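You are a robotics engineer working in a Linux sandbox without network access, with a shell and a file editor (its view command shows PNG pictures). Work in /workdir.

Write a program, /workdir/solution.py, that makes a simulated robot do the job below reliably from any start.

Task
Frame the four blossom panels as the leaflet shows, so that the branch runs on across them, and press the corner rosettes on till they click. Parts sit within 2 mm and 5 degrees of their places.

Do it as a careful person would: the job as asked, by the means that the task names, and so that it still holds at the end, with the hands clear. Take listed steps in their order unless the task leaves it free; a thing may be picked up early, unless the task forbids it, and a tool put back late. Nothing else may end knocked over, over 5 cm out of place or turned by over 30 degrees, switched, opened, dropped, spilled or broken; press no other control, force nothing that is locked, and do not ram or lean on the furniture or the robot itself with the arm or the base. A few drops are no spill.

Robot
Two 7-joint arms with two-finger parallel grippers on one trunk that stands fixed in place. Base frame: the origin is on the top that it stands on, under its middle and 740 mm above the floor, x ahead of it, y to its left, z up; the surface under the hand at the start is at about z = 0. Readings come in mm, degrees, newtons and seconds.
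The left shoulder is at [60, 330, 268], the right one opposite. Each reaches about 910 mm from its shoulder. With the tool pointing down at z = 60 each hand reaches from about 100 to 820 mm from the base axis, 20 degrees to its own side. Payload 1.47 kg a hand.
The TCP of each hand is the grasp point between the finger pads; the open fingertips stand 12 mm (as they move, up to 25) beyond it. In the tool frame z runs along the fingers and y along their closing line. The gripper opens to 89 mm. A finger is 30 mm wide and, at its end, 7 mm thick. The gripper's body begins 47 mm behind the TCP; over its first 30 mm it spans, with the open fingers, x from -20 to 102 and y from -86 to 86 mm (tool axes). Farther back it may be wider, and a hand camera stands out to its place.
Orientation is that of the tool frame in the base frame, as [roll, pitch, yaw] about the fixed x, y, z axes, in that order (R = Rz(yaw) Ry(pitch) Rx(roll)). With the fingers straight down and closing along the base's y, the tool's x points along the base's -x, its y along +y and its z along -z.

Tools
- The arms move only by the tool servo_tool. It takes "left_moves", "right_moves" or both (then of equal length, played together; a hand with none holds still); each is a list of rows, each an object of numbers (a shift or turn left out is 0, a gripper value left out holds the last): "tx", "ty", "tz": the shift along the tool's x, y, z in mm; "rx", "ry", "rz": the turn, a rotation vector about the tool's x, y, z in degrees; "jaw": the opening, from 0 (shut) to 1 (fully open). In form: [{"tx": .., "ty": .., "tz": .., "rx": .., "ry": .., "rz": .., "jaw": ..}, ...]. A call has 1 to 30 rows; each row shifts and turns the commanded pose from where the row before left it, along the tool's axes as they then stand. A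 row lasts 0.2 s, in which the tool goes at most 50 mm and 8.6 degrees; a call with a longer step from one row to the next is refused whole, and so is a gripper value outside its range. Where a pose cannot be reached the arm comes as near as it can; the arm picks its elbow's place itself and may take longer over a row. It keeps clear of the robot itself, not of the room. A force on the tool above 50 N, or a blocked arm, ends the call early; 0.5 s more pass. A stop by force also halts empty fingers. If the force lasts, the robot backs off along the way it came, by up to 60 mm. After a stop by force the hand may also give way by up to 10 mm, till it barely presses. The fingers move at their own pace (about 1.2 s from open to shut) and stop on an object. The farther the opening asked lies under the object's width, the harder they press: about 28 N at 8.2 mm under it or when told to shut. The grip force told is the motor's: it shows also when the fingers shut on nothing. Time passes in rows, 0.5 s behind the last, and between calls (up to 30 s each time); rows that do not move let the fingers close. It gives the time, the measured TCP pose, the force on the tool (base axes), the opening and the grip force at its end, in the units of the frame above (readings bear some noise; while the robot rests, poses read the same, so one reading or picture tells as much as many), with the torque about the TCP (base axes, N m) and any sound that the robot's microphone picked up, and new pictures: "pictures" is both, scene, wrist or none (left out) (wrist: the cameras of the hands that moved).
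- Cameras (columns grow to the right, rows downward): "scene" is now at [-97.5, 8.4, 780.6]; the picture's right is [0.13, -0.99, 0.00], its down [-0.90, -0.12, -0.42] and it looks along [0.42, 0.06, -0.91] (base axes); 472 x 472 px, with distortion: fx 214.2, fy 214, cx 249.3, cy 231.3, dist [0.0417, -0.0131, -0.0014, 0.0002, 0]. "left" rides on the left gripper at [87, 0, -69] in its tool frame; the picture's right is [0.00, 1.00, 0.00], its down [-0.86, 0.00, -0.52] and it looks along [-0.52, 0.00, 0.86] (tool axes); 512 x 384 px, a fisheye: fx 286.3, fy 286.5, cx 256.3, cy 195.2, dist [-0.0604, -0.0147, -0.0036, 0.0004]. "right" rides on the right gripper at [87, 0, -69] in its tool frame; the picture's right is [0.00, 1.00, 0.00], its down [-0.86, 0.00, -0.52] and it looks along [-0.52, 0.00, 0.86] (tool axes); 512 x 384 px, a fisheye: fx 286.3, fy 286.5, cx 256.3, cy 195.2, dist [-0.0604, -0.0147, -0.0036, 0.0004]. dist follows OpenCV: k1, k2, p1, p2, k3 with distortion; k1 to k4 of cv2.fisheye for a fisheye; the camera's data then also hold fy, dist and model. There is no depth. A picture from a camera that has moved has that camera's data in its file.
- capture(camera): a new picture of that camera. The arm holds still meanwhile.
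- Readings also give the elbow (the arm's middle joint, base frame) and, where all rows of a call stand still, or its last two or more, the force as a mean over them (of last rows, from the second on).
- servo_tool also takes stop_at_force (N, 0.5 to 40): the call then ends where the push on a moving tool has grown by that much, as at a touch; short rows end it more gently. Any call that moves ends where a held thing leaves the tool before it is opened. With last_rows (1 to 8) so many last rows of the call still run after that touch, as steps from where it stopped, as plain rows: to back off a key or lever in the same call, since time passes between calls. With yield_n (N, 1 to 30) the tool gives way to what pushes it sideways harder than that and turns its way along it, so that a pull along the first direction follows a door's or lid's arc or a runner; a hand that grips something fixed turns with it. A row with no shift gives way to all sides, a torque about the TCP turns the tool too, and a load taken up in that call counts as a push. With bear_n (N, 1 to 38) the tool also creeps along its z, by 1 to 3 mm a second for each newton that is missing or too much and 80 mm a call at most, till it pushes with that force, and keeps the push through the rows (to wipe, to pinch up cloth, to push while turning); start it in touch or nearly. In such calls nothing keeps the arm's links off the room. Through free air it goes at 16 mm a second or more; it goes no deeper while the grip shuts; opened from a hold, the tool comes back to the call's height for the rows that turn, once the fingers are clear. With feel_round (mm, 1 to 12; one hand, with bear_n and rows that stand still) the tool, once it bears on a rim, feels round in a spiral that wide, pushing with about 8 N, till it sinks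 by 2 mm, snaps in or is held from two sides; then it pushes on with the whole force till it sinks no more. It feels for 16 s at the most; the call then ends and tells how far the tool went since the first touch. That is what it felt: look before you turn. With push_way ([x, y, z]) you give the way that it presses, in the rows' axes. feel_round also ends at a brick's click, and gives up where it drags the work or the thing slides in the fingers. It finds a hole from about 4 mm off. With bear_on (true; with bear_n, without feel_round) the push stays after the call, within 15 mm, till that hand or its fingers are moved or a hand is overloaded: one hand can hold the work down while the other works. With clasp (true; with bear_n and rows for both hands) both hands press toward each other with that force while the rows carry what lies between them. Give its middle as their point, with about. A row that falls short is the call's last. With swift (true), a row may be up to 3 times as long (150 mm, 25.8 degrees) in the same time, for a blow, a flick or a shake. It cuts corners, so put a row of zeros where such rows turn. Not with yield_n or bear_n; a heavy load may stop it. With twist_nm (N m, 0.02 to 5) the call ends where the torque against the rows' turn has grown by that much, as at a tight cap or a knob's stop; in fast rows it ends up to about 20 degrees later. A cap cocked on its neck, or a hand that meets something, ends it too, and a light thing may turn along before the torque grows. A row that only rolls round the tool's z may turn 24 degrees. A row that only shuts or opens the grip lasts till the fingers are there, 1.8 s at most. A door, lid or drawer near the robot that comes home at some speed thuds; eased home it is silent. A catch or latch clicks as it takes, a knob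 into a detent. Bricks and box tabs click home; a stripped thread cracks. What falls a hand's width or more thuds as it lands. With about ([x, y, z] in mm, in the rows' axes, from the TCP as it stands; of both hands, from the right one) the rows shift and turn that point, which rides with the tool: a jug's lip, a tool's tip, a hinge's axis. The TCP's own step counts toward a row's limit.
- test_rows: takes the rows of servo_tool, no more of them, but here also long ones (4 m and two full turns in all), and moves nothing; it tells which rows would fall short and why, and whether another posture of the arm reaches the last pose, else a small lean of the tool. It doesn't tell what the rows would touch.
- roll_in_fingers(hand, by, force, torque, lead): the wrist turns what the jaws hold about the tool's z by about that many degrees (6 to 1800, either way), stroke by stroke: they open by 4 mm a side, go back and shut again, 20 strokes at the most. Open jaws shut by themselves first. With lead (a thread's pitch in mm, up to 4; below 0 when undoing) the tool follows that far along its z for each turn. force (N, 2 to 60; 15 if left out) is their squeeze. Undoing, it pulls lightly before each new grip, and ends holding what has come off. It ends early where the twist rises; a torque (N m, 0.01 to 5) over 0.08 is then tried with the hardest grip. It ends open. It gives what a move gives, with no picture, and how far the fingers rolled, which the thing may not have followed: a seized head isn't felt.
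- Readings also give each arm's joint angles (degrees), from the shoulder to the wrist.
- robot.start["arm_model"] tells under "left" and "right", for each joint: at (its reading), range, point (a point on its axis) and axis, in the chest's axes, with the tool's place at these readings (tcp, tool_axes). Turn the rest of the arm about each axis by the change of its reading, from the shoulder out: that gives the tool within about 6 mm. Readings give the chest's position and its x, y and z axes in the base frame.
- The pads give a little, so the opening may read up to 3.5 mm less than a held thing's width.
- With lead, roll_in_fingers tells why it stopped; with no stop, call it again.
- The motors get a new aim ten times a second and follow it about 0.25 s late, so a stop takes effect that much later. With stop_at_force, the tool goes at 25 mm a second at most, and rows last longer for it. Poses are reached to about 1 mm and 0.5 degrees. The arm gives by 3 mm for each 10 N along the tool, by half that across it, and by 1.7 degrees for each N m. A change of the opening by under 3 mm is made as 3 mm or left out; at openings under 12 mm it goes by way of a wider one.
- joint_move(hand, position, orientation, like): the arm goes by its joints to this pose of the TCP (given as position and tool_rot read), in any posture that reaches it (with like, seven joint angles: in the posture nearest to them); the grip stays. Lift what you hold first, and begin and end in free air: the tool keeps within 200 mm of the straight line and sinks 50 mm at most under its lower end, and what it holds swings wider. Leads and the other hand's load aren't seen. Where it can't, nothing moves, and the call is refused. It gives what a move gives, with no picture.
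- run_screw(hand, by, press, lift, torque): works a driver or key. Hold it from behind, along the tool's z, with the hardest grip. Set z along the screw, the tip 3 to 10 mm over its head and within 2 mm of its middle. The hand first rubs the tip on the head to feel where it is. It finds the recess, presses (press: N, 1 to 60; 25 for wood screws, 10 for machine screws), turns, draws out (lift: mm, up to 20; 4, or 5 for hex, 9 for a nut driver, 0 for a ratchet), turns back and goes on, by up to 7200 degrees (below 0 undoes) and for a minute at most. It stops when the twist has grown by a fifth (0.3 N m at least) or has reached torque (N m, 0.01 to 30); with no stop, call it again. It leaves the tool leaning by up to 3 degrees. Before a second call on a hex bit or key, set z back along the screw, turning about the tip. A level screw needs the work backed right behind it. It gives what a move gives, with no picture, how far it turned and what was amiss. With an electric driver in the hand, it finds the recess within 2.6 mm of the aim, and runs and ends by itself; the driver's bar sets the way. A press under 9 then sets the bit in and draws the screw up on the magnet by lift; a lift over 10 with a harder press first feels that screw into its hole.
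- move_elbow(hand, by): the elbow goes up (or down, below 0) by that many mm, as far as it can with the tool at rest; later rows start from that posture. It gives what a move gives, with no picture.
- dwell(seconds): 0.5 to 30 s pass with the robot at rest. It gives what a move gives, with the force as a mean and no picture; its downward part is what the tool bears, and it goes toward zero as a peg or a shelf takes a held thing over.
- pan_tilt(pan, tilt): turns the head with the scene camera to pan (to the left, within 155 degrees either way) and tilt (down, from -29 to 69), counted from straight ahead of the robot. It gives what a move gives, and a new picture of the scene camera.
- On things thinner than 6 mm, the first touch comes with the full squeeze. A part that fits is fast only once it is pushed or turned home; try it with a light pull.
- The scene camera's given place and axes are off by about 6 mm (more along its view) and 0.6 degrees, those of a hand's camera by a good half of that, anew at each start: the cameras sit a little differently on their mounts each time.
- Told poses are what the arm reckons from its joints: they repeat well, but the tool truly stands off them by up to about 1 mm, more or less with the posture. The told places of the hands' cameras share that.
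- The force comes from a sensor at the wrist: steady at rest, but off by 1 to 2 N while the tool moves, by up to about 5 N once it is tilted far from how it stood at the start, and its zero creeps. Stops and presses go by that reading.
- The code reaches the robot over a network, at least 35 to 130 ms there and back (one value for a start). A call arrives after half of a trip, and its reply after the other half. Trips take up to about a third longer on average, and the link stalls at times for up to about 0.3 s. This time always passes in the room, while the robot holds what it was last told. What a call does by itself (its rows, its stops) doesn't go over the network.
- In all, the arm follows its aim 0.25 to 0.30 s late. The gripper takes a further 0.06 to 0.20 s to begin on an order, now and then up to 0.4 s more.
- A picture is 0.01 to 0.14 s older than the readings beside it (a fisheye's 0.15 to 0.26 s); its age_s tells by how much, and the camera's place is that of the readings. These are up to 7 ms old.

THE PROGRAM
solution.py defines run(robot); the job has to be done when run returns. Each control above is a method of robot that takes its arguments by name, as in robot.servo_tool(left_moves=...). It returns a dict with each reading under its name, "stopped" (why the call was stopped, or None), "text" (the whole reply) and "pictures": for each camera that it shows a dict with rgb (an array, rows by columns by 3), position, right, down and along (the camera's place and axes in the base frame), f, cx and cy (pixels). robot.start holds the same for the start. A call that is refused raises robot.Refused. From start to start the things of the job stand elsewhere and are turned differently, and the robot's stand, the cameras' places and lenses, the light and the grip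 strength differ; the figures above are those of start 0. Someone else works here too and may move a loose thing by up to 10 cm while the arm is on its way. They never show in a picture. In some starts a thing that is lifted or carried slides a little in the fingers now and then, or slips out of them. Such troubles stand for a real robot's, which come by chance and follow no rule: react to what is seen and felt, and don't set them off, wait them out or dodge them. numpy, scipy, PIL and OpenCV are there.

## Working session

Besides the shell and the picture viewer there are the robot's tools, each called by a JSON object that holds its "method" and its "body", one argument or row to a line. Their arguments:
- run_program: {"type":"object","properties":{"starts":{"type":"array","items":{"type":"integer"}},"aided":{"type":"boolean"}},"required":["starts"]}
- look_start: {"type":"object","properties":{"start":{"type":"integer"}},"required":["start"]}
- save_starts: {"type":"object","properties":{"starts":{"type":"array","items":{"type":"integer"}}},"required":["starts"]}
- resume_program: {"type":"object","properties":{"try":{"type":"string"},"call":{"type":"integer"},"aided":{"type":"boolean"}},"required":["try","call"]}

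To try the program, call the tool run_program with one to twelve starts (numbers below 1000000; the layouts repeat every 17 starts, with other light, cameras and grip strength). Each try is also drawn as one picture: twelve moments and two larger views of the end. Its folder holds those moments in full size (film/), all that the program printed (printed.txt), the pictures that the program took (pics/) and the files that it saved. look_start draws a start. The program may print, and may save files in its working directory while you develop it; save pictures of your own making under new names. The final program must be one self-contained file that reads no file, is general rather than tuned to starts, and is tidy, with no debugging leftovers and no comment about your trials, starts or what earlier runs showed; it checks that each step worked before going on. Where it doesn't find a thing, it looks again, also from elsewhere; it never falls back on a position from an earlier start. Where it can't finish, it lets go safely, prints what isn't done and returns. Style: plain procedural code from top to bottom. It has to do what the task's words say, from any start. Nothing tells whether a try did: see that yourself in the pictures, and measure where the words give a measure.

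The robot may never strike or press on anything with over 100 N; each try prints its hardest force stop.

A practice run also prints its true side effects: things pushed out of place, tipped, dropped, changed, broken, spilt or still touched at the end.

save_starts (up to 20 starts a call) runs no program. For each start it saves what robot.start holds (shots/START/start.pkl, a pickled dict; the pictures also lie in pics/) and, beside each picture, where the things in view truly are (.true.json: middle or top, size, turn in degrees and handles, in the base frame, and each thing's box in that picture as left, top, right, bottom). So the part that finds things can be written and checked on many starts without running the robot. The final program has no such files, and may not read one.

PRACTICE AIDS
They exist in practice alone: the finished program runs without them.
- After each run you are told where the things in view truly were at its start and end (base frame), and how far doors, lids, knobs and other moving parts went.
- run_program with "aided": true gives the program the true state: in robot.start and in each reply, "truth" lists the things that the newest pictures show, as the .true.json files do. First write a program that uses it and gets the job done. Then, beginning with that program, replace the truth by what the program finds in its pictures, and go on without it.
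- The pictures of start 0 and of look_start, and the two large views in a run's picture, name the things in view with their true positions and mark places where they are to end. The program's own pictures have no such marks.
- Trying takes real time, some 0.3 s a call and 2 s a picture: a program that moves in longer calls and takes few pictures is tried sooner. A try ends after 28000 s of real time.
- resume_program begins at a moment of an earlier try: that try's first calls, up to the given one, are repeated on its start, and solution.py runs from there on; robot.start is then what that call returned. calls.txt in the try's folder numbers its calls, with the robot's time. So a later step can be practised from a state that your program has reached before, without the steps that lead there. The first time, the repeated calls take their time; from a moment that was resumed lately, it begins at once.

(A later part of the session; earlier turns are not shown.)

```bash
cd /workdir; cat src/a_base.py src/b_cam.py src/c_fit.py
```

```text
"""Frames the four blossom panels: panels, long mouldings, short mouldings, rosettes.

Lengths are in mm and angles in degrees. A pose is a 4 x 4 matrix. A part's own frame has its
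origin in the middle of its underside and x along its length.
"""
from contextlib import suppress
from itertools import islice, product
from types import SimpleNamespace

import cv2
import numpy as np
from numpy.linalg import inv, norm
from scipy.ndimage import gaussian_filter1d, map_coordinates
from scipy.spatial.transform import Rotation

HANDS = ("left", "right")
OTHER = {"left": "right", "right": "left"}
OUTWARD = {"left": 1, "right": -1}

# What the program knows at present: the last readings, the arms and the things on the table.
now = SimpleNamespace()


class Trouble(Exception):
    """A step did not work out."""


# ---------------------------------------------------------------- poses and solids

def pose(x=0.0, y=0.0, z=0.0, yaw=0.0, pitch=0.0, roll=0.0):
    matrix = np.eye(4)
    matrix[:3, :3] = Rotation.from_euler("xyz", [roll, pitch, yaw], degrees=True).as_matrix()
    matrix[:3, 3] = x, y, z
    return matrix


def from_step(step):
    """The pose for a shift and a rotation vector."""
    matrix = np.eye(4)
    matrix[:3, :3] = cv2.Rodrigues(np.radians(step[3:6]))[0]
    matrix[:3, 3] = step[:3]
    return matrix


def step_between(start, end):
    """Shift and rotation vector from one pose to another, in the axes of the first."""
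    change = inv(start) @ end
    return np.r_[change[:3, 3], Rotation.from_matrix(change[:3, :3]).as_rotvec(degrees=True)]


def carried(frame, points):
    return np.asarray(points, float) @ frame[:3, :3].T + frame[:3, 3]


def raised(frame, by):
    return pose(z=by) @ frame


def yaw_of(frame):
    return np.degrees(np.arctan2(frame[1, 0], frame[0, 0]))


def wrapped(angle):
    return (angle + 180) % 360 - 180


def unit(vectors):
    return vectors / (norm(vectors, axis=-1, keepdims=True) + 1e-12)


def prism(outline, low, high):
    """An upright convex prism, as ten planes (outward normal and offset), some of them repeated."""
    outline = np.asarray(outline, float)
    along = unit(np.roll(outline, -1, 0) - outline)
    normals = np.c_[along[:, 1], -along[:, 0]]
    sides = np.c_[normals, np.zeros(len(outline)), -(normals * outline).sum(1)]
    return np.resize(np.vstack([sides, [0, 0, 1, -high], [0, 0, -1, low]]), (10, 4))


def oblong(x0, x1, y0, y1):
    (x0, x1), (y0, y1) = sorted((x0, x1)), sorted((y0, y1))
    return [(x0, y0), (x1, y0), (x1, y1), (x0, y1)]


def octagon(radius, x=0.0, y=0.0):
    """An octagon with flats toward x and y; the radius is that of its corners."""
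    angles = np.radians(np.arange(22.5, 360, 45))
    return np.c_[x + radius * np.cos(angles), y + radius * np.sin(angles)]


def solids_at(frame, prisms):
    return np.array([prism(*shape) for shape in prisms]).reshape(-1, 10, 4) @ inv(frame)


def distance_to(solids, points):
    """Roughly how far each point is from the nearest solid; never more than it truly is."""
    return (np.tensordot(points, solids[..., :3], (-1, -1)) + solids[..., 3]).max(-1).min(-1, initial=np.inf)


def ray_lengths(solids, eye, rays):
    """How far each ray goes till it meets each solid (infinite where it misses)."""
    rate = np.tensordot(rays, solids[..., :3], (-1, -1)) + 1e-12
    reach = -(solids[..., :3] @ eye + solids[..., 3]) / rate
    enter = np.where(rate < 0, reach, 0).max(-1)
    leave = np.where(rate > 0, reach, np.inf).min(-1)
    return np.where(enter < leave, enter, np.inf)


# ---------------------------------------------------------------- the kit

POCKET = (46.6, 140.6)
POCKET_X = (-93, -31, 31, 93)
POCKET_FLOOR, BOARD_TOP, FRAME_TOP, PEG_TOP, ROSETTE_TOP = 9, 12, 32, 40, 47
PEG_X, PEG_Y = 134, 88
CORNERS = list(product((-PEG_X, PEG_X), (-PEG_Y, PEG_Y)))

# The leaflet's picture: the panels from left to right, with the middles of their blossoms.
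BLOSSOMS = {
    "white": [(54, -12), (15.5, 3)],
    "pink": [(33, -8), (0.5, 10), (-58, -8)],
    "red": [(62, 8), (44, -10), (-19, 7), (-44, -10)],
    "blue": [(39, 9), (-7, -8), (-27, 11), (-48, -8), (-67, 8)],
}

# Each kind of thing as prisms (outline, low, high), and its length and width.
PRISMS = {
    "panel": [(oblong(-70, 70, -23, 23), 0, 15.7)],
    "long": [(oblong(-121.5, 121.5, -12, 12), 0, 17.7)]
            + [(oblong(s * 121, s * 146, -12, 12), 0, 10) for s in (-1, 1)],
    "short": [(oblong(-76, 76, -12, 12), 0, 17.7)]
             + [(oblong(s * 75.5, s * 100, -12, 12), 10, 20) for s in (-1, 1)],
    "rosette": [(octagon(13.4), 0, 8), (octagon(11.3), 7.5, 11)],
    "board": [(oblong(-146, 146, -100, 100), 0, POCKET_FLOOR)]
             + [(oblong(-146, 146, s * 71.5, s * 100), 8, BOARD_TOP) for s in (-1, 1)]
             + [(oblong(s * 117.5, s * 146, -99, 99), 8, BOARD_TOP) for s in (-1, 1)]
             + [(oblong(x - 6.5, x + 6.5, -99, 99), 8, BOARD_TOP) for x in (-62, 0, 62)],
}
# What is not gold on a part: the blossoms and a rosette's jewel.
TRIM = {name: [(octagon(11.8, *middle), 15, 18.5) for middle in middles] for name, middles in BLOSSOMS.items()}
TRIM["rosette"] = [(octagon(5), 10, 14.5)]
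FLUTES = {"long": [(oblong(-115, 115, -8, 8), 15, 21)], "short": [(oblong(-70, 70, -8, 8), 15, 21)]}
PEGS = [(octagon(4.5, x, y), BOARD_TOP, PEG_TOP) for x, y in CORNERS]
SIZE = {"panel": (140, 46), "long": (292, 24), "short": (200, 24), "rosette": (24, 24),
        "board": (292, 200), "leaflet": (420, 193)}
THICKNESS = {"panel": 15.7, "long": 20, "short": 20, "rosette": 11}
LEAFLET_HEIGHT = 265

# The parts in the leaflet's order, and how many there are of each.
COUNT = {"panel": 4, "long": 2, "short": 2, "rosette": 4}


# ---------------------------------------------------------------- cameras

CAMERA_MOUNT = pose(87, 0, -69, yaw=90, roll=-31.17)
# From this much green on, a pixel is too bright to show its colour.
GLARE = 240


def project(lens, camera, points):
    """The pixels at which a camera sees these points, and whether they are well inside its picture."""
    local = (points - camera[:3, 3]) @ camera[:3, :3]
    sideways = norm(local[..., :2], axis=-1) + 1e-9
    angle = np.arctan2(sideways, local[..., 2])
    if lens["model"] == "fisheye":
        radius = angle * np.polyval([*lens["dist"][3::-1], 1], angle ** 2)
    else:
        slope = np.tan(np.minimum(angle, 1.0))
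        radius = slope * np.polyval([lens["dist"][4], lens["dist"][1], lens["dist"][0], 1], slope ** 2)
    pixels = local[..., :2] * (radius / sideways)[..., None] * [lens["f"], lens["fy"]] + [lens["cx"], lens["cy"]]
    size = np.array(lens["rgb"].shape[1::-1])
    return pixels, (angle < 0.98) & (pixels > 4).all(-1) & (pixels < size - 5).all(-1)


def sample(image, pixels):
    """An image's channels at these pixels."""
    at = [pixels[..., 1], pixels[..., 0]]
    return np.stack([map_coordinates(channel, at, float, order=1, mode="nearest") for channel in np.moveaxis(image, 2, 0)], -1)


def tint_of(rgb):
    """Red and blue against green, as logarithms: a shadow leaves them much as they are."""
    logs = np.log(rgb + 6)
    return logs[..., [0, 2]] - logs[..., [1]]


def smoothed(lens):
    return cv2.GaussianBlur(lens["rgb"].astype(np.float32), (0, 0), 0.7)


def table_tint(tint):
    greenish = (tint < -0.04).all(-1)
    return np.median(tint[greenish], axis=0)


def colours(tint, table):
    """Which pixels are gold and which are the table's green."""
    red, blue = np.moveaxis(tint - table, -1, 0)
    return (red > 0.2) & (blue < -0.22), (abs(red) < 0.14) & (abs(blue) < 0.2)


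def look(hand):
    """A picture from a hand's camera, taken at rest, with the pose of the tool."""
    servo(hand, [{}], pictures="wrist")
    lens = now.read["pictures"][hand]
    tint = tint_of(smoothed(lens))
    if now.arms[hand].table_tint is None:
        now.arms[hand].table_tint = table_tint(tint)
    return SimpleNamespace(hand=hand, lens=lens, tool=tool_pose(hand), gap=finger_gap(hand), tint=tint)


def camera_of(view):
    return view.tool @ now.arms[view.hand].mount


def find_table(lens):
    """The table's top in a picture of the scene camera: its pose (y toward the wall) and size."""
    camera = np.eye(4)
    camera[:3] = np.transpose([lens[key] for key in ("right", "down", "along", "position")])
    x, y = np.meshgrid(np.arange(-700, 1300, 5.0), np.arange(-1300, 1300, 5.0))
    pixels, seen = project(lens, camera, np.dstack([x, y, 0 * x]))
    tint = tint_of(smoothed(lens))
    green = colours(tint, table_tint(tint))[1] & (tint[..., 0] < -0.02)
    top = cv2.remap(green.astype(np.uint8), pixels.astype(np.float32), None, cv2.INTER_NEAREST) & seen
    count, labels, stats, _ = cv2.connectedComponentsWithStats(cv2.morphologyEx(top, cv2.MORPH_OPEN, np.ones((5, 5))))
    top = np.isin(labels, [i for i in range(1, count) if stats[i, cv2.CC_STAT_AREA] > 400])
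    centre, size, yaw = cv2.minAreaRect(np.c_[x[top], y[top]].astype(np.float32))
    yaw = (yaw + 90 * (size[0] < size[1])) % 180 - 180
    return pose(*centre, yaw=yaw), (max(size), min(size))


# ---------------------------------------------------------------- fitting outlines to pictures

# How far a pose may be from the guess: along x, y, z (mm) and about them (degrees).
ON_TABLE = np.array([10, 10, 0.7, 0.3, 0.2, 5])
GROUND = [(oblong(-3000, 3000, -3000, 3000), -100, -8)]
BOARD_NEARBY = np.array([4, 4, 0.3, 0.1, 0.1, 1.5])
# The tint of the board's dark grey against that of the table's green.
BOARD_TINT = (0.29, 0.16)


def edges_of(outline, low, high, upright=True):
    """Points on a prism's edges, each with the edge's direction and the normals of its two faces."""
    corners = np.c_[outline, np.zeros(len(outline))]
    sides = np.roll(corners, -1, 0) - corners
    up = np.array([0, 0, 1.0])
    normals = unit(np.cross(sides, up))
    edges = []
    for corner, side, normal, before in zip(corners, sides, normals, np.roll(normals, 1, 0)):
        count = int(np.clip(np.sqrt(norm(side)) * 2, 3, 28))
        for share in np.linspace(0, 1, count + 2)[1:-1]:
            edges += [(corner + share * side + z * up, unit(side), normal, face)
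                      for z, face in ((low, -up), (high, up))]
        if upright:
            edges += [(corner + z * up, up, normal, before) for z in np.linspace(low, high, 5)[1:-1]]
    return edges


EDGES = {kind: np.array([edge for shape in shapes for edge in edges_of(*shape)])
         for kind, shapes in PRISMS.items()}
EDGES["board"] = np.array(edges_of(oblong(-146, 146, -100, 100), 0, BOARD_TOP) + [
    edge for x in POCKET_X for edge in edges_of(
        oblong(x - POCKET[0] / 2, x + POCKET[0] / 2, -POCKET[1] / 2, POCKET[1] / 2)[::-1],
        POCKET_FLOOR, BOARD_TOP, upright=False)])


def thing(kind, frame, name=None):
    return SimpleNamespace(kind=kind, name=name or kind, pose=frame, seat=None, astray=False, fallen=False, rest=(0, 0))


def put_board(frame):
    """Notes where the board is, and with it what is seated on it."""
    now.board.pose = frame
    for part in now.parts:
        if part.seat is not None:
            part.pose = frame @ part.seat


def finger_solids(view):
    """The fingers and their linkage, as they stand in a picture."""
    inner, shapes = view.gap / 2 - 0.5, []
    for side in (-1, 1):
        shapes += [(oblong(-16, 16, side * inner, side * (inner + 9.5)), 0, finger_length(view.gap) + 1),
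                   (oblong(-17, 17, side * inner, side * (inner + 18)), -38, 8),
                   (oblong(-24, 24, side * inner, side * 95), -90, -22)]
    return solids_at(view.tool, shapes + [(oblong(-60, 38, -55, 55), -130, -48)])


def is_sunk(item):
    """A panel in its pocket shows by its bright top face alone; all else by its colour's outline."""
    return item.kind == "panel" and item.seat is not None


def visible_edges(view, item):
    """Which edge points of a thing lie on its outline in this view, with the table or board behind.

    Also gives these points, the edge's direction, the way outward and whether the table is behind."""
    eye = camera_of(view)[:3, 3]
    points = carried(item.pose, EDGES[item.kind][:, 0])
    along, one_face, other_face = np.moveaxis(EDGES[item.kind][:, 1:] @ item.pose[:3, :3].T, 1, 0)
    rays = points - eye
    chosen = other_face[:, 2] > 0.9 if is_sunk(item) else (rays * one_face).sum(1) * (rays * other_face).sum(1) < 0
    chosen &= project(view.lens, camera_of(view), points)[1]
    outward = unit(np.cross(along, rays))
    outward *= np.sign((outward * (one_face + other_face * (not is_sunk(item)))).sum(1))[:, None]
    groups = [solids_at(item.pose, PRISMS[item.kind]), solids_at(np.eye(4), GROUND),
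              solids_at(now.board.pose, PRISMS["board"]), solids_at(now.board.pose, PEGS), finger_solids(view), now.tall]
    groups += [solids_at(part.pose, PRISMS[part.kind]) for part in now.parts if part is not item]
    groups += [solids_at(part.pose, TRIM.get(part.name, [])) for part in now.parts]
    owner = np.repeat(np.arange(len(groups)), [len(group) for group in groups])
    inside, *outside = (owner[ray_lengths(np.vstack(groups), eye, unit(rays[chosen]) + aside * outward[chosen]).argmin(1)]
                        for aside in (-0.008, 0.002, 0.012))
    backdrop = (0, 1) if item.kind == "board" else (0, 2) if is_sunk(item) else (1, 2)
    clear = (inside == 0) & np.isin(outside, backdrop).all(0)
    chosen[chosen] = clear
    return chosen, points[chosen], along[chosen], outward[chosen], outside[1][clear] == 1


def edge_marks(view, item, reach):
    """Looks across a thing's outline, `reach` pixels either way, for where its colour ends."""
    chosen, points, along, outward, on_green = visible_edges(view, item)
    pixels, ahead, beside = (project(view.lens, camera_of(view), points + d)[0] for d in (0, along, outward))
    tangent = unit(ahead - pixels)
    normal = tangent[:, ::-1] * [1, -1]
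    normal *= np.sign((normal * (beside - pixels)).sum(1))[:, None]
    steps = np.arange(-reach - 3.5, reach + 3.6, 0.25)
    at = pixels[:, None] + steps[:, None] * normal[:, None]
    profile = np.mean([sample(view.lens["rgb"], at + aside * tangent[:, None]) for aside in (-2, -1, 0, 1, 2)], axis=0)
    backdrop = now.arms[view.hand].table_tint + np.outer(~on_green, BOARD_TINT)
    shade = np.tanh(norm(tint_of(profile) - backdrop[:, None], axis=2) / 0.35)
    if is_sunk(item):
        shade = np.sqrt(profile) @ (0.1, 0.1, 0)
    elif item.kind in ("panel", "board"):
        shade[~on_green] = np.log(profile[~on_green] + 12) @ ((1, 0, -1) if item.kind == "panel" else (0, -1, 0))
    fall = -4 * gaussian_filter1d(shade, 3, axis=1, order=1, mode="nearest")
    peak = (fall * (1 - 0.4 * (steps / steps[-1]) ** 2))[:, 12:-12].argmax(1) + 12
    rows = np.arange(len(peak))
    found, middle = fall[rows, peak] > 0.05, peak

    # The edge lies where the colour is half way from that inside to that outside.
    for _ in range(2):
        centre = np.clip(np.round(middle).astype(int), 12, len(steps) - 13)
        window = profile[rows[:, None], centre[:, None] + np.arange(-12, 13)]
        window -= window[:, -4:].mean(1, keepdims=True)
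        contrast = window[:, :4].mean(1, keepdims=True)
        inside = np.clip((window * contrast).sum(2) / ((contrast ** 2).sum(2) + 1e-6), 0, 1)
        middle = np.clip(centre + 17 * (inside[:, 4:-4].mean(1) - 0.5), peak - 7, peak + 7)
    shift = steps[0] + middle / 4
    return SimpleNamespace(
        view=view, points=points, pixels=pixels + shift[:, None] * normal, normal=normal, shift=shift,
        found=found & (abs(shift) < reach), lengthwise=abs(EDGES[item.kind][chosen, 1, 0]) > 0.7)


def misfit(marks, camera, motion):
    """How many pixels the outline, moved by `motion`, is off the marks."""
    pixels = project(marks.view.lens, camera, carried(motion, marks.points))[0]
    return ((pixels - marks.pixels) * marks.normal).sum(1)[marks.found]


def best_step(residuals, guess, spread, scale):
    """The step with the least residuals, outliers aside, that stays near the guess."""
    step = np.zeros(len(spread))
    errors = residuals(step)
    slopes = np.transpose([(residuals(d) - errors) / 0.01 for d in 0.01 * np.eye(len(spread))])
    for factor in (4, 3, 2, 1.5, 1, 1, 1):
        weights = 1 / (1 + ((errors + slopes @ step) / (factor * scale)) ** 2)
        normal = slopes.T * weights @ slopes + np.diag(spread ** -2.0)
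        step = np.linalg.solve(normal, guess * spread ** -2.0 - slopes.T * weights @ errors)
    return step


def fit(item, views, spread, reach=8, axes=None):
    """Moves a thing, and what is seated on it, till its outline lies on the pictures' edges.

    The spread holds in the thing's own frame, or in `axes` if that is given. Returns the share of
    the outline that then lies on an edge, along the thing or across it, whichever is less."""
    members = [item] + [part for part in now.parts if item is now.board and part.seat is not None]
    guess = item.pose if axes is None else axes
    pivot = inv(item.pose) @ guess
    for search in [reach] * 2 + [r for r in (8, 4) if r < reach] + [3, 2]:
        marks = [edge_marks(view, member, search) for view in views for member in members]
        frame = item.pose @ pivot

        def residuals(step):
            motion = frame @ from_step(step) @ inv(frame)
            return np.concatenate([misfit(m, camera_of(m.view), motion) for m in marks])

        step = best_step(residuals, step_between(frame, guess), spread, 0.2 + search / 8)
        item.pose = frame @ from_step(step) @ inv(pivot)
        if item is now.board:
            put_board(item.pose)
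    marks = [edge_marks(view, member, 3) for view in views for member in members]
    good = np.concatenate([m.found & (abs(m.shift) < 2) for m in marks])
    lengthwise = np.concatenate([m.lengthwise for m in marks])
    groups = [] if item.kind in ("rosette", "board") else [good[lengthwise], good[~lengthwise]]
    return min([good.sum() / max(len(good), 8)] + [group.mean() for group in groups if len(group) > 3])


def calibrate(views):
    """Finds how the cameras truly sit on the hands, from views of the board as it lies still."""
    spread = np.r_[ON_TABLE * [1, 1, 0.3, 0.1, 0.1, 1], np.tile([1.5, 1.5, 1.5, 0.3, 0.3, 0.3], 2)]
    level = pose(*now.board.pose[:2, 3], yaw=yaw_of(now.board.pose))
    for search in (8, 8, 4, 2, 2):
        marks = [edge_marks(view, now.board, search) for view in views]
        frames = [now.board.pose] + [now.arms[hand].mount for hand in HANDS]

        def stepped(step):
            return [frame @ from_step(part) for frame, part in zip(frames, step.reshape(3, 6))]

        def residuals(step):
            board, *mounts = stepped(step)
            return np.concatenate([misfit(m, m.view.tool @ mounts[HANDS.index(m.view.hand)], board @ inv(frames[0]))
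                                   for m in marks])

        guess = np.concatenate([step_between(*pair) for pair in zip(frames, (level, CAMERA_MOUNT, CAMERA_MOUNT))])
        now.board.pose, now.arms["left"].mount, now.arms["right"].mount = stepped(
            best_step(residuals, guess, spread, 0.4 + search / 8))


# ---------------------------------------------------------------- finding things on the table

CELL = 2.5


def table_maps(views):
    """The table from straight above: the cells' places and how gold and how green each one is."""
    x, y = np.meshgrid(*(np.arange(-size / 2 - 20, size / 2 + 20, CELL) for size in now.table_size))
    cells = carried(now.table, np.dstack([x, y, 0 * x + 10]))
    gold_sum, green_sum, total = 0, 0, 1e-6
    for view in views:
        eye = camera_of(view)[:3, 3]
        pixels, seen = project(view.lens, camera_of(view), cells)
        if now.leaflet is not None:
            seen[seen] = ray_lengths(now.leaflet, eye, cells[seen] - eye)[:, 0] > 1
        tint = cv2.remap(view.tint, pixels.astype(np.float32), None, cv2.INTER_LINEAR)
        gold, green = colours(tint, now.arms[view.hand].table_tint)
        weight = seen * unit(eye - cells)[..., 2] ** 6
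        gold_sum, green_sum = gold_sum + weight * gold, green_sum + weight * green
        total = total + weight * np.where(gold | green, 1, 0.1)
    on_top = (abs(x) < now.table_size[0] / 2) & (abs(y) < now.table_size[1] / 2)
    return cells, np.float32(on_top * gold_sum / total), np.float32(green_sum / total)


def oblong_scores(image, kind, angles):
    """For each cell, how well a lone oblong of this kind matches the map there, and at which angle."""
    length, width = SIZE[kind]
    span = np.arange(-np.ceil((np.hypot(length, width) / 2 + 20) / CELL), 0)
    span = np.r_[span, 0, -span[::-1]] * CELL
    x, y = np.meshgrid(span, span)
    best, best_angle = np.full(image.shape, -9.0), np.zeros(image.shape)
    for angle in angles:
        cos, sin = np.cos(np.radians(angle)), np.sin(np.radians(angle))
        past_end, past_side = abs(x * cos + y * sin) - length / 2, abs(y * cos - x * sin) - width / 2
        inside = (past_end < 0) & (past_side < 0)
        rim = inside & (np.maximum(past_end, past_side) > -12)
        ends = (past_side < 0) & (abs(past_end - 7) < 5)
        sides = (past_end < 0) & (abs(past_side - 7) < 5)
        kernel = sum(weight * zone / zone.sum() for weight, zone in zip((0.5, 0.5, -0.5, -0.5), (inside, rim, ends, sides)))
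        score = cv2.filter2D(image, -1, np.float32(kernel), borderType=cv2.BORDER_REPLICATE)
        best_angle[score > best] = angle
        best = np.maximum(best, score)
    return best, best_angle


def covered(cells, item, margin):
    """Which cells lie under a thing or within a margin of it."""
    local = carried(inv(item.pose), cells)[..., :2]
    return (abs(local) < np.array(SIZE[item.kind]) / 2 + margin).all(-1)


def find_oblongs(cells, image, kind, angles, count, least):
    """The best matches for a kind of thing in a map, best first."""
    score, angle = oblong_scores(image, kind, angles)
    found = []
    while len(found) < count and score.max() > least:
        at = np.unravel_index(score.argmax(), score.shape)
        found.append(thing(kind, pose(*cells[at][:2], yaw=yaw_of(now.table) + angle[at])))
        score[covered(cells, found[-1], SIZE[kind][1] / 2 - 2)] = -9
    return found


def blossom_matches(panel, views):
    """How like each of the leaflet's panels this one looks: {(name, turn): correlation}."""
    spots = np.array([(x, y, 17) for x in range(-68, 69, 2) for y in range(-20, 21, 2)], float)
    points, matches = carried(panel.pose, spots), dict.fromkeys(product(BLOSSOMS, (0, 180)), 0.0)
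    for view in views:
        eye = camera_of(view)[:3, 3]
        pixels, seen = project(view.lens, camera_of(view), points)
        seen &= ray_lengths(np.vstack([finger_solids(view), now.tall]), eye, points - eye).min(1) > 1
        seen &= sample(view.lens["rgb"], pixels)[:, 1] < GLARE
        if seen.mean() < 0.3:
            continue
        blueness = sample(view.tint, pixels[seen])[:, 1]
        for name, turn in matches:
            middles = np.cos(np.radians(turn)) * np.array(BLOSSOMS[name])
            petals = norm(spots[seen, None, :2] - middles, axis=2).min(1) < 10
            matches[name, turn] += unit(petals - petals.mean()) @ unit(blueness - blueness.mean()) / len(views)
    return matches


def name_panel(panel, views):
    """Names a panel by its blossoms and turns its frame the way the leaflet has it."""
    matches = blossom_matches(panel, views)
    done = [other.name for other in seated("panel")]
    name, turn = max((match for match in matches if match[0] not in done), key=matches.get)
    if panel.name not in BLOSSOMS or matches[name, turn] > 0.35:
        panel.name, panel.pose = name, panel.pose @ pose(yaw=turn)


def views_of(item, views, count):
    """The views that show a thing best."""
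    middle = item.pose[:3, 3]

    def merit(view):
        return visible_edges(view, item)[0].sum() / norm(camera_of(view)[:3, 3] - middle) ** 2

    near = [view for view in views if project(view.lens, camera_of(view), middle)[1]]
    return sorted(near, key=merit, reverse=True)[:count]


def fit_loose(part, views, reach):
    """Fits a part that lies on the table; for a rosette it tries several turns of its corners."""
    if part.kind != "rosette":
        return fit(part, views, ON_TABLE, reach)
    results, guess = [], part.pose
    for turn in (0, 15, -15):
        part.pose = guess @ pose(yaw=turn)
        quality = fit(part, views, ON_TABLE * [1, 1, 1, 1, 1, 10], reach)
        shifts = np.concatenate([edge_marks(view, part, 2).shift for view in views])
        results.append((np.sum(np.exp(-(shifts / 0.7) ** 2)) / max(len(shifts), 8), quality, part.pose))
    _, quality, found = max(results, key=lambda result: result[0])
    part.pose = found @ pose(yaw=45 * round(wrapped(yaw_of(guess) - yaw_of(found)) / 45))
    return quality


def find_board(views):
    """Finds the board and the leaflet."""
    cells, _, green = table_maps(views)
    boards = find_oblongs(cells, 1 - green, "board", range(0, 180, 2), 1, 0.4)
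    if not boards:
        raise Trouble("the board is not to be seen")
    if now.leaflet is None:
        green[covered(cells, boards[0], 8)] = 1
        leaflets = find_oblongs(cells, 1 - green, "leaflet", range(-30, 31), 1, 0.35)
        if not leaflets:
            raise Trouble("the leaflet is not to be seen")
        now.leaflet = leaflet_solid(leaflets[0].pose)
        now.tall = np.vstack([now.tall, now.leaflet])
    upward = now.table[:3, 1] if now.board is None else now.board.pose[:3, 1]
    now.board = boards[0]
    now.parts = [part for part in now.parts if part.seat is not None]
    put_board(now.board.pose @ pose(yaw=180 * (now.board.pose[:3, 1] @ upward < 0)))
    fit(now.board, views_of(now.board, views, 3), ON_TABLE)


def find_parts(views):
    """Lists the parts that lie flat on the table."""
    cells, gold, _ = table_maps(views)
    gold[covered(cells, now.board, 4)] = 0
    for kind in ("long", "panel", "short", "rosette"):
        for part in now.parts:
            gold[covered(cells, part, 4)] = 0
        missing = COUNT[kind] - len(seated(kind))
        if missing:
            now.parts += find_oblongs(cells, gold, kind, [0] if kind == "rosette" else range(0, 180, 2), missing, 0.45)
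    for part in loose_parts():
        best = views_of(part, views, 3)
        if not best or fit_loose(part, best[:2], 6) < 0.4:
            now.parts = [other for other in now.parts if other is not part]
        elif part.kind == "panel":
            name_panel(part, best)


def loose_parts():
    return [part for part in now.parts if part.seat is None]


def strays():
    """The parts that were taken up and are not known to lie in their seats or flat on the table."""
    return [part for part in now.parts if part.astray]


def seated(kind):
    return [part for part in now.parts if part.kind == kind and part.seat is not None]
```

```bash
cd /workdir; cat src/c_stray.py src/d_arm.py
```

```text
# ---------------------------------------------------------------- finding a part that has fallen on something

# Pictures are laid out on a level sheet of cells round the place, at this height.
SHEET_HEIGHT, SHEET_CELL, SHEET_CELLS = 25, 2, 260
# The ways in which a part may come to rest, as pitch and roll; the first is upright.
RESTS = {"panel": [(0, 0), (180, 0)], "rosette": [(0, 0), (90, 0), (160, 0)],
         "long": [(0, 0), (0, 90), (0, -90), (0, 180)], "short": [(0, 0), (0, 90), (0, -90), (0, 180)]}


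def first_met(part, eye, cells, hiding):
    """Along the rays through these cells: the height of the first thing other than the part, and if it is gold."""
    others = [other for other in now.parts if other is not part]
    gold = [solids_at(other.pose, PRISMS[other.kind]) for other in others]
    plain = [solids_at(other.pose, TRIM[other.name]) for other in others if other.name in TRIM]
    plain += [solids_at(now.board.pose, PRISMS["board"]), solids_at(pose(z=8), GROUND), *hiding]
    lengths = np.array([ray_lengths(solids, eye, cells - eye).min(-1) for solids in gold + plain])
    return eye[2] + lengths.min(0) * (SHEET_HEIGHT - eye[2]), lengths.argmin(0) < len(gold)


def sheet_of(view, part, cells):
    """What a view shows on the sheet, and what it would show without the part.

    `shown` is 1 for gold, -1 for any other colour and 0 where that is unclear; `striped` is likewise."""
    eye, picture = camera_of(view)[:3, 3], smoothed(view.lens)
    pixels, seen = project(view.lens, camera_of(view), cells)
    rgb = sample(picture, pixels)
    red, blue = np.moveaxis(tint_of(rgb) - now.arms[view.hand].table_tint, -1, 0)
    shown = np.clip(np.minimum(red - 0.2, -0.22 - blue) / 0.15, -1, 1)
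    shown[np.where(shown > 0, rgb[..., 0] < 40, rgb[..., 0] > GLARE)] = 0
    shown[red > 1.1] = -1
    light = np.log(picture + 10)
    ripple = cv2.GaussianBlur(abs(light - cv2.GaussianBlur(light, (0, 0), 1.5)), (0, 0), 1.5)
    striped = np.minimum(sample(ripple, pixels)[..., 0] / 0.011 - 1, 1)
    heights, gold = first_met(part, eye, cells, [solids_at(now.board.pose, PEGS), finger_solids(view), now.tall])
    return SimpleNamespace(eye=eye, shown=shown, striped=striped, gold=gold, heights=np.where(seen, heights, np.inf))


def skin(part):
    """Small patches of a part's surface: their places from its middle, and their normals times their areas."""
    size = np.array([*SIZE[part.kind], THICKNESS[part.kind]])
    counts = np.ceil(size / (size.prod() / 500) ** (1 / 3)).astype(int)
    cell, solids = size / counts, solids_at(pose(z=-size[2] / 2), PRISMS[part.kind])
    centres = (np.array(list(np.ndindex(*counts))) + 0.5) * cell - size / 2
    centres = centres[distance_to(solids, centres) < 0.1]
    patches = [(centre + way * cell / 2, way * cell.prod() / cell) for way in np.vstack([np.eye(3), -np.eye(3)])
               for centre in centres[distance_to(solids, centres + way * cell) > 0.1]]
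    points, areas = np.moveaxis(patches, 1, 0)
    return points + np.random.default_rng(0).uniform(-0.5, 0.5, points.shape) * cell * (areas == 0), areas


def locate(part, views, spread):
    """Finds how a part lies, on whatever it has come down on, by trying many poses about its last one.

    The best pose is the lowest that accounts for where the pictures show gold and where they do not.
    Tells whether it does so well enough."""
    span = (np.arange(SHEET_CELLS) - SHEET_CELLS / 2) * SHEET_CELL
    cells = np.array(list(product(part.pose[0, 3] + span, part.pose[1, 3] + span, [SHEET_HEIGHT])))
    ground = first_met(part, np.r_[part.pose[:2, 3], 1e5], cells, [])[0]
    sheets = [sheet_of(view, part, cells) for view in views]
    body, areas = skin(part)
    underside = pose(z=-THICKNESS[part.kind] / 2)
    gold = distance_to(solids_at(underside, TRIM.get(part.name, [])), body) > 0
    fluted = distance_to(solids_at(underside, FLUTES.get(part.kind, [])), body) < 0

    def cell_at(xy):
        return np.clip(np.rint((xy - cells[0, :2]) / SHEET_CELL), 0, SHEET_CELLS - 1).astype(int) @ (SHEET_CELLS, 1)

    def judge(poses):
        """Lifts the poses onto what lies under them; gives what each explains and what share of it fits."""
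        turns = Rotation.from_euler("xyz", poses[:, :2:-1], degrees=True).as_matrix().transpose(0, 2, 1)
        points = body @ turns + poses[:, None, :3]
        lift = np.maximum((ground[cell_at(points[..., :2])] + 0.5 - points[..., 2]).max(1), 0)
        poses[:, 2] += lift
        points[..., 2] += lift[:, None]
        gain, fitting, clear = 0, 0, 1
        for sheet in sheets:
            rays = points - sheet.eye
            at = cell_at(sheet.eye[:2] + rays[..., :2] * (SHEET_HEIGHT - sheet.eye[2]) / rays[..., 2:])
            facing = np.maximum(unit((turns @ (sheet.eye - poses[:, :3])[..., None])[..., 0]) @ areas.T, 0)
            shown = sheet.shown[at] * (points[..., 2] > sheet.heights[at] - 1) * facing
            weight = (1.0 * gold - sheet.gold[at]) * (1 + 0.5 * fluted * sheet.striped[at])
            gain += (shown * weight).sum(1) / np.prod(SIZE[part.kind]) / len(sheets)
            fitting, clear = fitting + np.maximum(shown * (2 * gold - 1), 0).sum(1), clear + abs(shown).sum(1)
        return gain, fitting / clear

    dice, found = np.random.default_rng(0), []
    for rest in RESTS[part.kind]:
        poses = np.r_[part.pose[:2, 3], 0, yaw_of(part.pose), rest] + dice.normal(size=(6000, 6)) * [1, 1, 0, 1, 0, 0] * spread
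        poses[::2, 3] += 180
        for scale in np.geomspace(1.5, 0.08, 14):
            gain, share = np.hstack([judge(some) for some in np.array_split(poses, 8)])
            merit = gain - 0.0005 * poses[:, 2] - abs(poses[:, 4:] - rest) @ (0.0005, 0.002) - 0.01 * any(rest)
            order = np.argsort(-merit)
            best = poses[order[0]]
            poses = poses[order[:60]].repeat(16, 0) + scale * dice.normal((0, 0, -0.5, 0, 0, 0), 1, (960, 6)) * [5, 5, 6, 4, 4, 6]
            poses[0] = best
            poses[:, 4:] = rest + np.clip(poses[:, 4:] - rest, -40, 40)
        found.append((merit[order[0]], gain[order[0]], share[order[0]], rest, best))
    _, gain, share, rest, best = max(found, key=lambda result: result[0])
    now.debug = gain, share, *[f[0] for f in found]
    if gain < 0.015 or share < 0.75:
        return False
    part.pose = pose(*best) @ pose(0, 0, 0, 0, *rest).T @ underside
    part.fallen, part.rest = True, rest
    return True


# ---------------------------------------------------------------- the arms and the room round them

FINGERS_DOWN = pose(roll=180)
SURVEY_HEIGHT = 330
POST = [(octagon(46), 0, 55), (oblong(-30, 70, -29, 29), 55, 108)]
# A load is filled out with balls of this radius, and catches on an arm's foot within this much of its axis.
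LOAD_RADIUS, FOOT_RADIUS = 15, 72


def finger_length(gap):
    """How far the fingertips stand beyond the TCP at this opening."""
    return np.interp(gap, [0, 24, 36, 46.5, 67, 89], [24.4, 25.2, 24.6, 23.3, 19.5, 12.3])


def hand_balls(gap):
    """Balls (x, y, z, radius) in the tool frame that fill out the hand."""
    balls = [(0, 0, -132, 54), (0, 0, -180, 48), (0, 0, -235, 50), (90, 0, -72, 27), (58, 0, -98, 28)]
    for side in (-1, 1):
        balls += [(x, side * (gap / 2 + 4), finger_length(gap) - 7, 7) for x in (-9, 9)]
        balls += [(0, side * (gap / 2 + 6), -15, 17), (0, side * (35 + 0.35 * gap), -60, 20), (0, side * 18, -64, 22)]
        balls += [(x, side * 26, -94, 26) for x in (-15, 15)]
    return np.array(balls, float)


def load_balls(kind, grip):
    """Balls in the tool frame that fill out a part held with this grip."""
    length, width = SIZE[kind]
    along = np.linspace(10 - length / 2, length / 2 - 10, length // 20 + 1)
    centres = carried(grip, [(x, y, 10) for x in along for y in {12 - width / 2, width / 2 - 12}])
    return np.c_[centres, np.full(len(centres), LOAD_RADIUS)]


def set_up_arm(hand):
    model = now.robot.start["arm_model"][hand]
    chest = np.array(now.read["chest position"], float)
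    points, axes = np.array(model["point"]) + chest, unit(np.array(model["axis"], float))
    twists = np.zeros((7, 4, 4))
    twists[:, :3, :3] = np.cross(np.eye(3), axes[:, None])
    twists[:, :3, 3] = np.cross(points, axes)
    home = np.eye(4)
    home[:3, :3] = Rotation.from_matrix(np.array(model["tool_axes"]).T).as_matrix()
    home[:3, 3] = model["tcp"] + chest
    return SimpleNamespace(
        points=points, axes=axes, twists=twists, home=home, zero=np.array(model["at"]),
        limits=np.array(model["range"]), foot=points[0, :2], aim=tool_pose(hand),
        mount=CAMERA_MOUNT, table_tint=None, parked=False, load=None, grip=None, tried=[])


def arm_at(hand, joints):
    """The tool's pose and the joints' points and axes at these joint angles."""
    arm = now.arms[hand]
    turn = np.radians(joints - arm.zero)[:, None, None]
    frames = np.eye(4) + np.sin(turn) * arm.twists + (1 - np.cos(turn)) * (arm.twists @ arm.twists)
    for i in range(1, 7):
        frames[i] = frames[i - 1] @ frames[i]
    points = np.einsum("nij,nj->ni", frames[:, :3, :3], arm.points) + frames[:, :3, 3]
    return frames[6] @ arm.home, points, np.einsum("nij,nj->ni", frames[:, :3, :3], arm.axes)


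def joints_along(hand, joints, path, spare=0, free=np.ones(7)):
    """The angles with which the free joints would follow a path, or None where they could not."""
    limits, track = now.arms[hand].limits, []
    for goal in path:
        for _ in range(8):
            tool, points, axes = arm_at(hand, joints)
            turn = cv2.Rodrigues(goal[:3, :3] @ tool[:3, :3].T)[0].ravel()
            error = np.r_[(goal[:3, 3] - tool[:3, 3]) / 300, turn]
            if norm(error) < 0.004:
                break
            rates = np.c_[np.cross(axes, tool[:3, 3] - points) / 300, axes] * free[:, None]
            joints = joints + np.degrees(rates @ np.linalg.solve(rates.T @ rates + 1e-3 * np.eye(6), error))
        else:
            return None
        stretched = joints[3] < 25 + spare
        if stretched or min((joints - limits[:, 0]).min(), (limits[:, 1] - joints).min()) < 3 + spare:
            return None
        track.append(joints)
    return track


def link_balls(hand, joints):
    """Balls in the base frame that fill out the arm from above the shoulder to the wrist."""
    shoulder, elbow, wrist, flange = arm_at(hand, joints)[1][[1, 3, 5, 6]]
    centres = [shoulder + (elbow - shoulder) * s for s in (0.7, 1)]
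    centres += [elbow + (wrist - elbow) * s for s in (0.2, 0.4, 0.6, 0.8, 1)] + [flange]
    return np.c_[centres, [60, 80, 80, 70, 60, 60, 60, 50]]


def balls_at(frame, balls):
    return np.c_[carried(frame, balls[:, :3]), balls[:, 3]]


def room_solids():
    """The walls round the table and the robot's own stand."""
    x, y = np.array(now.table_size) / 2
    walls = [oblong(-3000, 3000, y, 3000)] + [oblong(s * (x + 250), s * 3000, -3000, 3000) for s in (-1, 1)]
    solids = [solids_at(now.table, [(wall, -1000, 2000) for wall in walls]), solids_at(np.eye(4), POST),
              solids_at(pose(4, pitch=-7.5), [(octagon(28), 100, 900)])]
    solids += [solids_at(pose(*arm.foot), [(octagon(68), 0, 13), (octagon(51), 0, 320)]) for arm in now.arms.values()]
    return np.vstack(solids)


def leaflet_solid(frame):
    length, depth = SIZE["leaflet"]
    gable = [(-depth / 2, 0), (depth / 2, 0), (4, LEAFLET_HEIGHT), (-4, LEAFLET_HEIGHT)]
    return solids_at(frame @ pose(yaw=90, roll=90), [(gable, -length / 2, length / 2)])


def clearance(hand, path, balls, track=None, other_arm=True):
    """The least gap on a path to what stands fixed; given the joints' track, also that of the arm's links."""
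    links = np.reshape([link_balls(hand, joints) for joints in track or []], (-1, 4))
    own = np.vstack([balls_at(tool, balls) for tool in path] + [links])
    load, other = own[own[:, 3] == LOAD_RADIUS], OTHER[hand]
    theirs = np.array([[*now.arms[other].foot, 268, 128]])
    if track and other_arm:
        theirs = np.vstack([theirs, link_balls(other, joint_angles(other)), balls_at(tool_pose(other), hand_balls(89))])
    gaps = [(norm(own[:, None, :3] - theirs[:, :3], axis=2) - theirs[:, 3]).min(1) - own[:, 3],
            distance_to(now.tall, own[:, :3]) - own[:, 3], links[:, 2] - links[:, 3] - ROSETTE_TOP]
    gaps += [norm(load[:, :2] - arm.foot, axis=1) - FOOT_RADIUS - LOAD_RADIUS for arm in now.arms.values()]
    return np.concatenate(gaps).min() + now.daring


def to_polar(hand, tool):
    """A tool pose as seen from the arm's foot: radius, bearing, height, wrist turn, pitch, roll."""
    x, y = tool[:2, 3] - now.arms[hand].foot
    bearing = np.degrees(np.arctan2(y, x))
    roll, pitch, yaw = Rotation.from_matrix((tool @ FINGERS_DOWN)[:3, :3]).as_euler("xyz", degrees=True)
    return np.array([np.hypot(x, y), bearing, tool[2, 3], wrapped(yaw - bearing), pitch, roll])


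def from_polar(hand, polar):
    radius, bearing, height, turn, pitch, roll = polar
    x, y = now.arms[hand].foot + radius * np.array([np.cos(np.radians(bearing)), np.sin(np.radians(bearing))])
    return pose(x, y, height, bearing + turn, pitch, roll) @ FINGERS_DOWN


def line(start, end, stride=35):
    """The poses on the straight way to `end`, one for each row."""
    step = step_between(start, end)
    count = int(max(norm(step[:3]) / stride, norm(step[3:]) / 7)) + 1
    return [start @ from_step(step * i / count) for i in range(1, count + 1)]


def arc(hand, start, end):
    """The poses on the way round the arm's foot between two polar poses, one for each row."""
    radius, bearing, height, turn, pitch, roll = end - start
    length = norm([radius, np.radians(bearing) * max(start[0], end[0]), height])
    count = int(max(length / 40, (np.hypot(bearing + turn, pitch) + abs(roll)) / 8)) + 1
    return [from_polar(hand, start + (end - start) * i / count) for i in range(1, count + 1)]


def upright(hand, tool):
    """The joint angles for a tool pose with the elbow straight up; None where there are none."""
    _, bearing, _, turn, _, _ = to_polar(hand, tool)
    joints = np.array([-OUTWARD[hand] * bearing, 0, 0, 130, 0, 50, OUTWARD[hand] * np.clip(turn, -160, 160)])
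    track = joints_along(hand, joints, line(arm_at(hand, joints)[0], tool, 60), free=np.arange(7) != 2)
    return track and track[-1]


def lifted(polar, height):
    """A polar pose raised toward this height, as far as the arm's length allows."""
    ceiling = np.sqrt(max(675 ** 2 - polar[0] ** 2, 0))
    return np.r_[polar[:2], max(polar[2], min(height, ceiling)), polar[3:]]


def ways(hand, joints, start, end):
    """Ways from one pose to another, the plainest first. Each is a list of legs: up, across, down."""
    first, last = to_polar(hand, start), to_polar(hand, end)
    wrist = OUTWARD[hand] * joints[6]
    first[3] = wrist + wrapped(first[3] - wrist)
    middle = (first[1] + last[1]) / 2
    turning_places = [None] + [(radius, bearing) for radius in (420, 320, 510, 245)
                               for bearing in (middle, first[1], last[1])]
    top = max(first[2], last[2])
    for place, height in product(turning_places, dict.fromkeys((top, 0, max(top, 200), max(top, 380)))):
        up, down = lifted(first, height), lifted(last, height)
        stops = [up, down]
        if place is not None:
            stops[1:1] = [np.r_[place, max(height, stop[2]), stop[3:]] for stop in (up, down)]
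        across = [tool for a, b in zip(stops, stops[1:]) for tool in arc(hand, a, b)]
        rise = [arc(hand, first, up)] if up[2] > first[2] + 1 else []
        fall = [arc(hand, down, last)] if down[2] > last[2] + 1 else []
        yield rise + [across] + fall


def free_ways(hand, joints, start, end, balls, spare=0):
    """The ways that are free and in reach by the model, each with the joint angles at its end.

    With `spare`, they keep that many more mm from obstacles and degrees from the joints' limits."""
    if clearance(hand, [end], balls) < 1 + spare:
        return
    margin = min(16, clearance(hand, [start, end], balls) - 6) + spare
    link_margin = min(margin, min(2, clearance(hand, [start], balls, [joints]) - 6) + spare)
    tries = 0
    for legs in ways(hand, joints, start, end):
        path = sum(legs, [])
        if clearance(hand, path, balls) < margin:
            continue
        track = joints_along(hand, joints, path, spare)
        if track is not None and clearance(hand, path, balls, track) >= link_margin:
            yield legs, track[-1]
        tries += 1
        if tries == (10 if spare else 30):
            return


# ---------------------------------------------------------------- moving

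def tool_pose(hand):
    roll, pitch, yaw = now.read[hand + "_tool_rot"]
    return pose(*now.read[hand + "_position"], yaw, pitch, roll)


def joint_angles(hand):
    return np.array(now.read[hand + "_joint angles"], float)


def finger_gap(hand):
    return now.read[hand + "_finger_gap"]


def rows_for(start, path):
    names = ("tx", "ty", "tz", "rx", "ry", "rz")
    return [dict(zip(names, step_between(a, b).tolist())) for a, b in zip([start] + path, path)]


def servo(hand, rows, **options):
    now.read = now.robot.servo_tool(**{hand + "_moves": rows}, **options)


def in_reach(hand, legs):
    """Asks the robot whether it could follow these legs."""
    stride = -(-sum(map(len, legs)) // (30 - len(legs)))
    path = [tool for leg in legs for tool in leg[::-stride][::-1]]
    rows = rows_for(now.arms[hand].aim, path)
    return "fall short" not in now.robot.test_rows(**{hand + "_moves": rows})["text"]


def follow(hand, path):
    """Moves the tool through free air along these poses. Where it falls short, its aim is what it reached."""
    arm = now.arms[hand]
    arm.parked = False
    for i in range(0, len(path), 30):
        piece = path[i:i + 30]
        servo(hand, rows_for(arm.aim, piece))
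        miss = step_between(piece[-1], tool_pose(hand))
        short = norm(miss[:3]) > 5 or norm(miss[3:]) > 2
        arm.aim = tool_pose(hand) if short or now.read["stopped"] else piece[-1]
        if now.read["stopped"]:
            raise Trouble(now.read["stopped"])


def move(hand, goal, stride=35):
    follow(hand, line(now.arms[hand].aim, goal, stride))


def feel(hand, path, force):
    """Moves the tool gently along these poses till it meets this force. Tells whether it did."""
    arm = now.arms[hand]
    servo(hand, rows_for(arm.aim, path), stop_at_force=force)
    stopped = now.read["stopped"]
    arm.aim = tool_pose(hand) if stopped else path[-1]
    if stopped and "as was asked" not in stopped:
        raise Trouble(stopped)
    return bool(stopped)


def lower(hand, by, force):
    """Lowers the tool till it has gone this far or meets this force. Tells whether it met it."""
    arm = now.arms[hand]
    start = arm.aim
    met = feel(hand, line(start, raised(start, -by), max(1.5, by / 29)), force)
    arm.aim = raised(start, arm.aim[2, 3] - start[2, 3])
    return met


def rise_to(hand, height):
    arm = now.arms[hand]
    if height > arm.aim[2, 3]:
        move(hand, raised(arm.aim, height - arm.aim[2, 3]), 15 if arm.load else 35)


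def own_balls(hand):
    arm = now.arms[hand]
    balls = hand_balls(finger_gap(hand))
    return balls if arm.load is None else np.vstack([balls, load_balls(arm.load.kind, arm.grip)])


def travel(hand, goal):
    """Takes the tool to a pose round whatever is in the way. Tells whether it got there."""
    arm = now.arms[hand]
    for legs, _ in islice(free_ways(hand, joint_angles(hand), arm.aim, goal, own_balls(hand)), 8):
        if in_reach(hand, legs):
            for leg in legs:
                follow(hand, leg)
            arm.aim = arm.aim @ from_step(0.3 * step_between(arm.aim, tool_pose(hand)))
            return norm(step_between(goal, arm.aim)[:3]) < 10
    return False


def set_gap(hand, gap):
    servo(hand, [{"jaw": float(np.clip(gap / 89, 0, 1))}])


def straighten(hand):
    """Undoes the twist that builds up in the upper arm, so that the elbow is up and no joint runs out."""
    if abs(joint_angles(hand)[2]) < 20:
        return
    for lift in (0, 40, 90):
        aim = raised(now.arms[hand].aim, lift)
        rise, goal = joints_along(hand, joint_angles(hand), line(now.arms[hand].aim, aim)), upright(hand, aim)
        if rise is None or goal is None or abs(goal[6] - rise[-1][6]) > 120 or max(goal[3], abs(goal[6])) > 162:
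            return
        track = list(np.linspace(rise[-1], goal, 12))
        path = [arm_at(hand, between)[0] for between in track]
        if clearance(hand, path, own_balls(hand), track) > 8 and min(tool[2, 3] for tool in path) > 95:
            rise_to(hand, aim[2, 3])
            turn = Rotation.from_matrix(aim[:3, :3]).as_euler("xyz", degrees=True)
            with suppress(now.robot.Refused):
                now.read = now.robot.joint_move(
                    hand=hand, position=aim[:3, 3].tolist(), orientation=turn.tolist(), like=goal.tolist())
            return


def roam(hand, goal):
    """Travels with an empty hand, and untwists the arm at both ends of the way."""
    straighten(hand)
    arrived = travel(hand, goal)
    straighten(hand)
    return arrived


def park(hand):
    """Folds an arm up on its own side, out of the other's way."""
    if now.arms[hand].parked:
        return
    for bearing, radius in ((70, 270), (40, 260), (15, 260), (0, 260), (-20, 260)):
        if roam(hand, from_polar(hand, [radius, OUTWARD[hand] * bearing, SURVEY_HEIGHT, 0, 0, 0])):
            break
    now.arms[hand].parked = True
```

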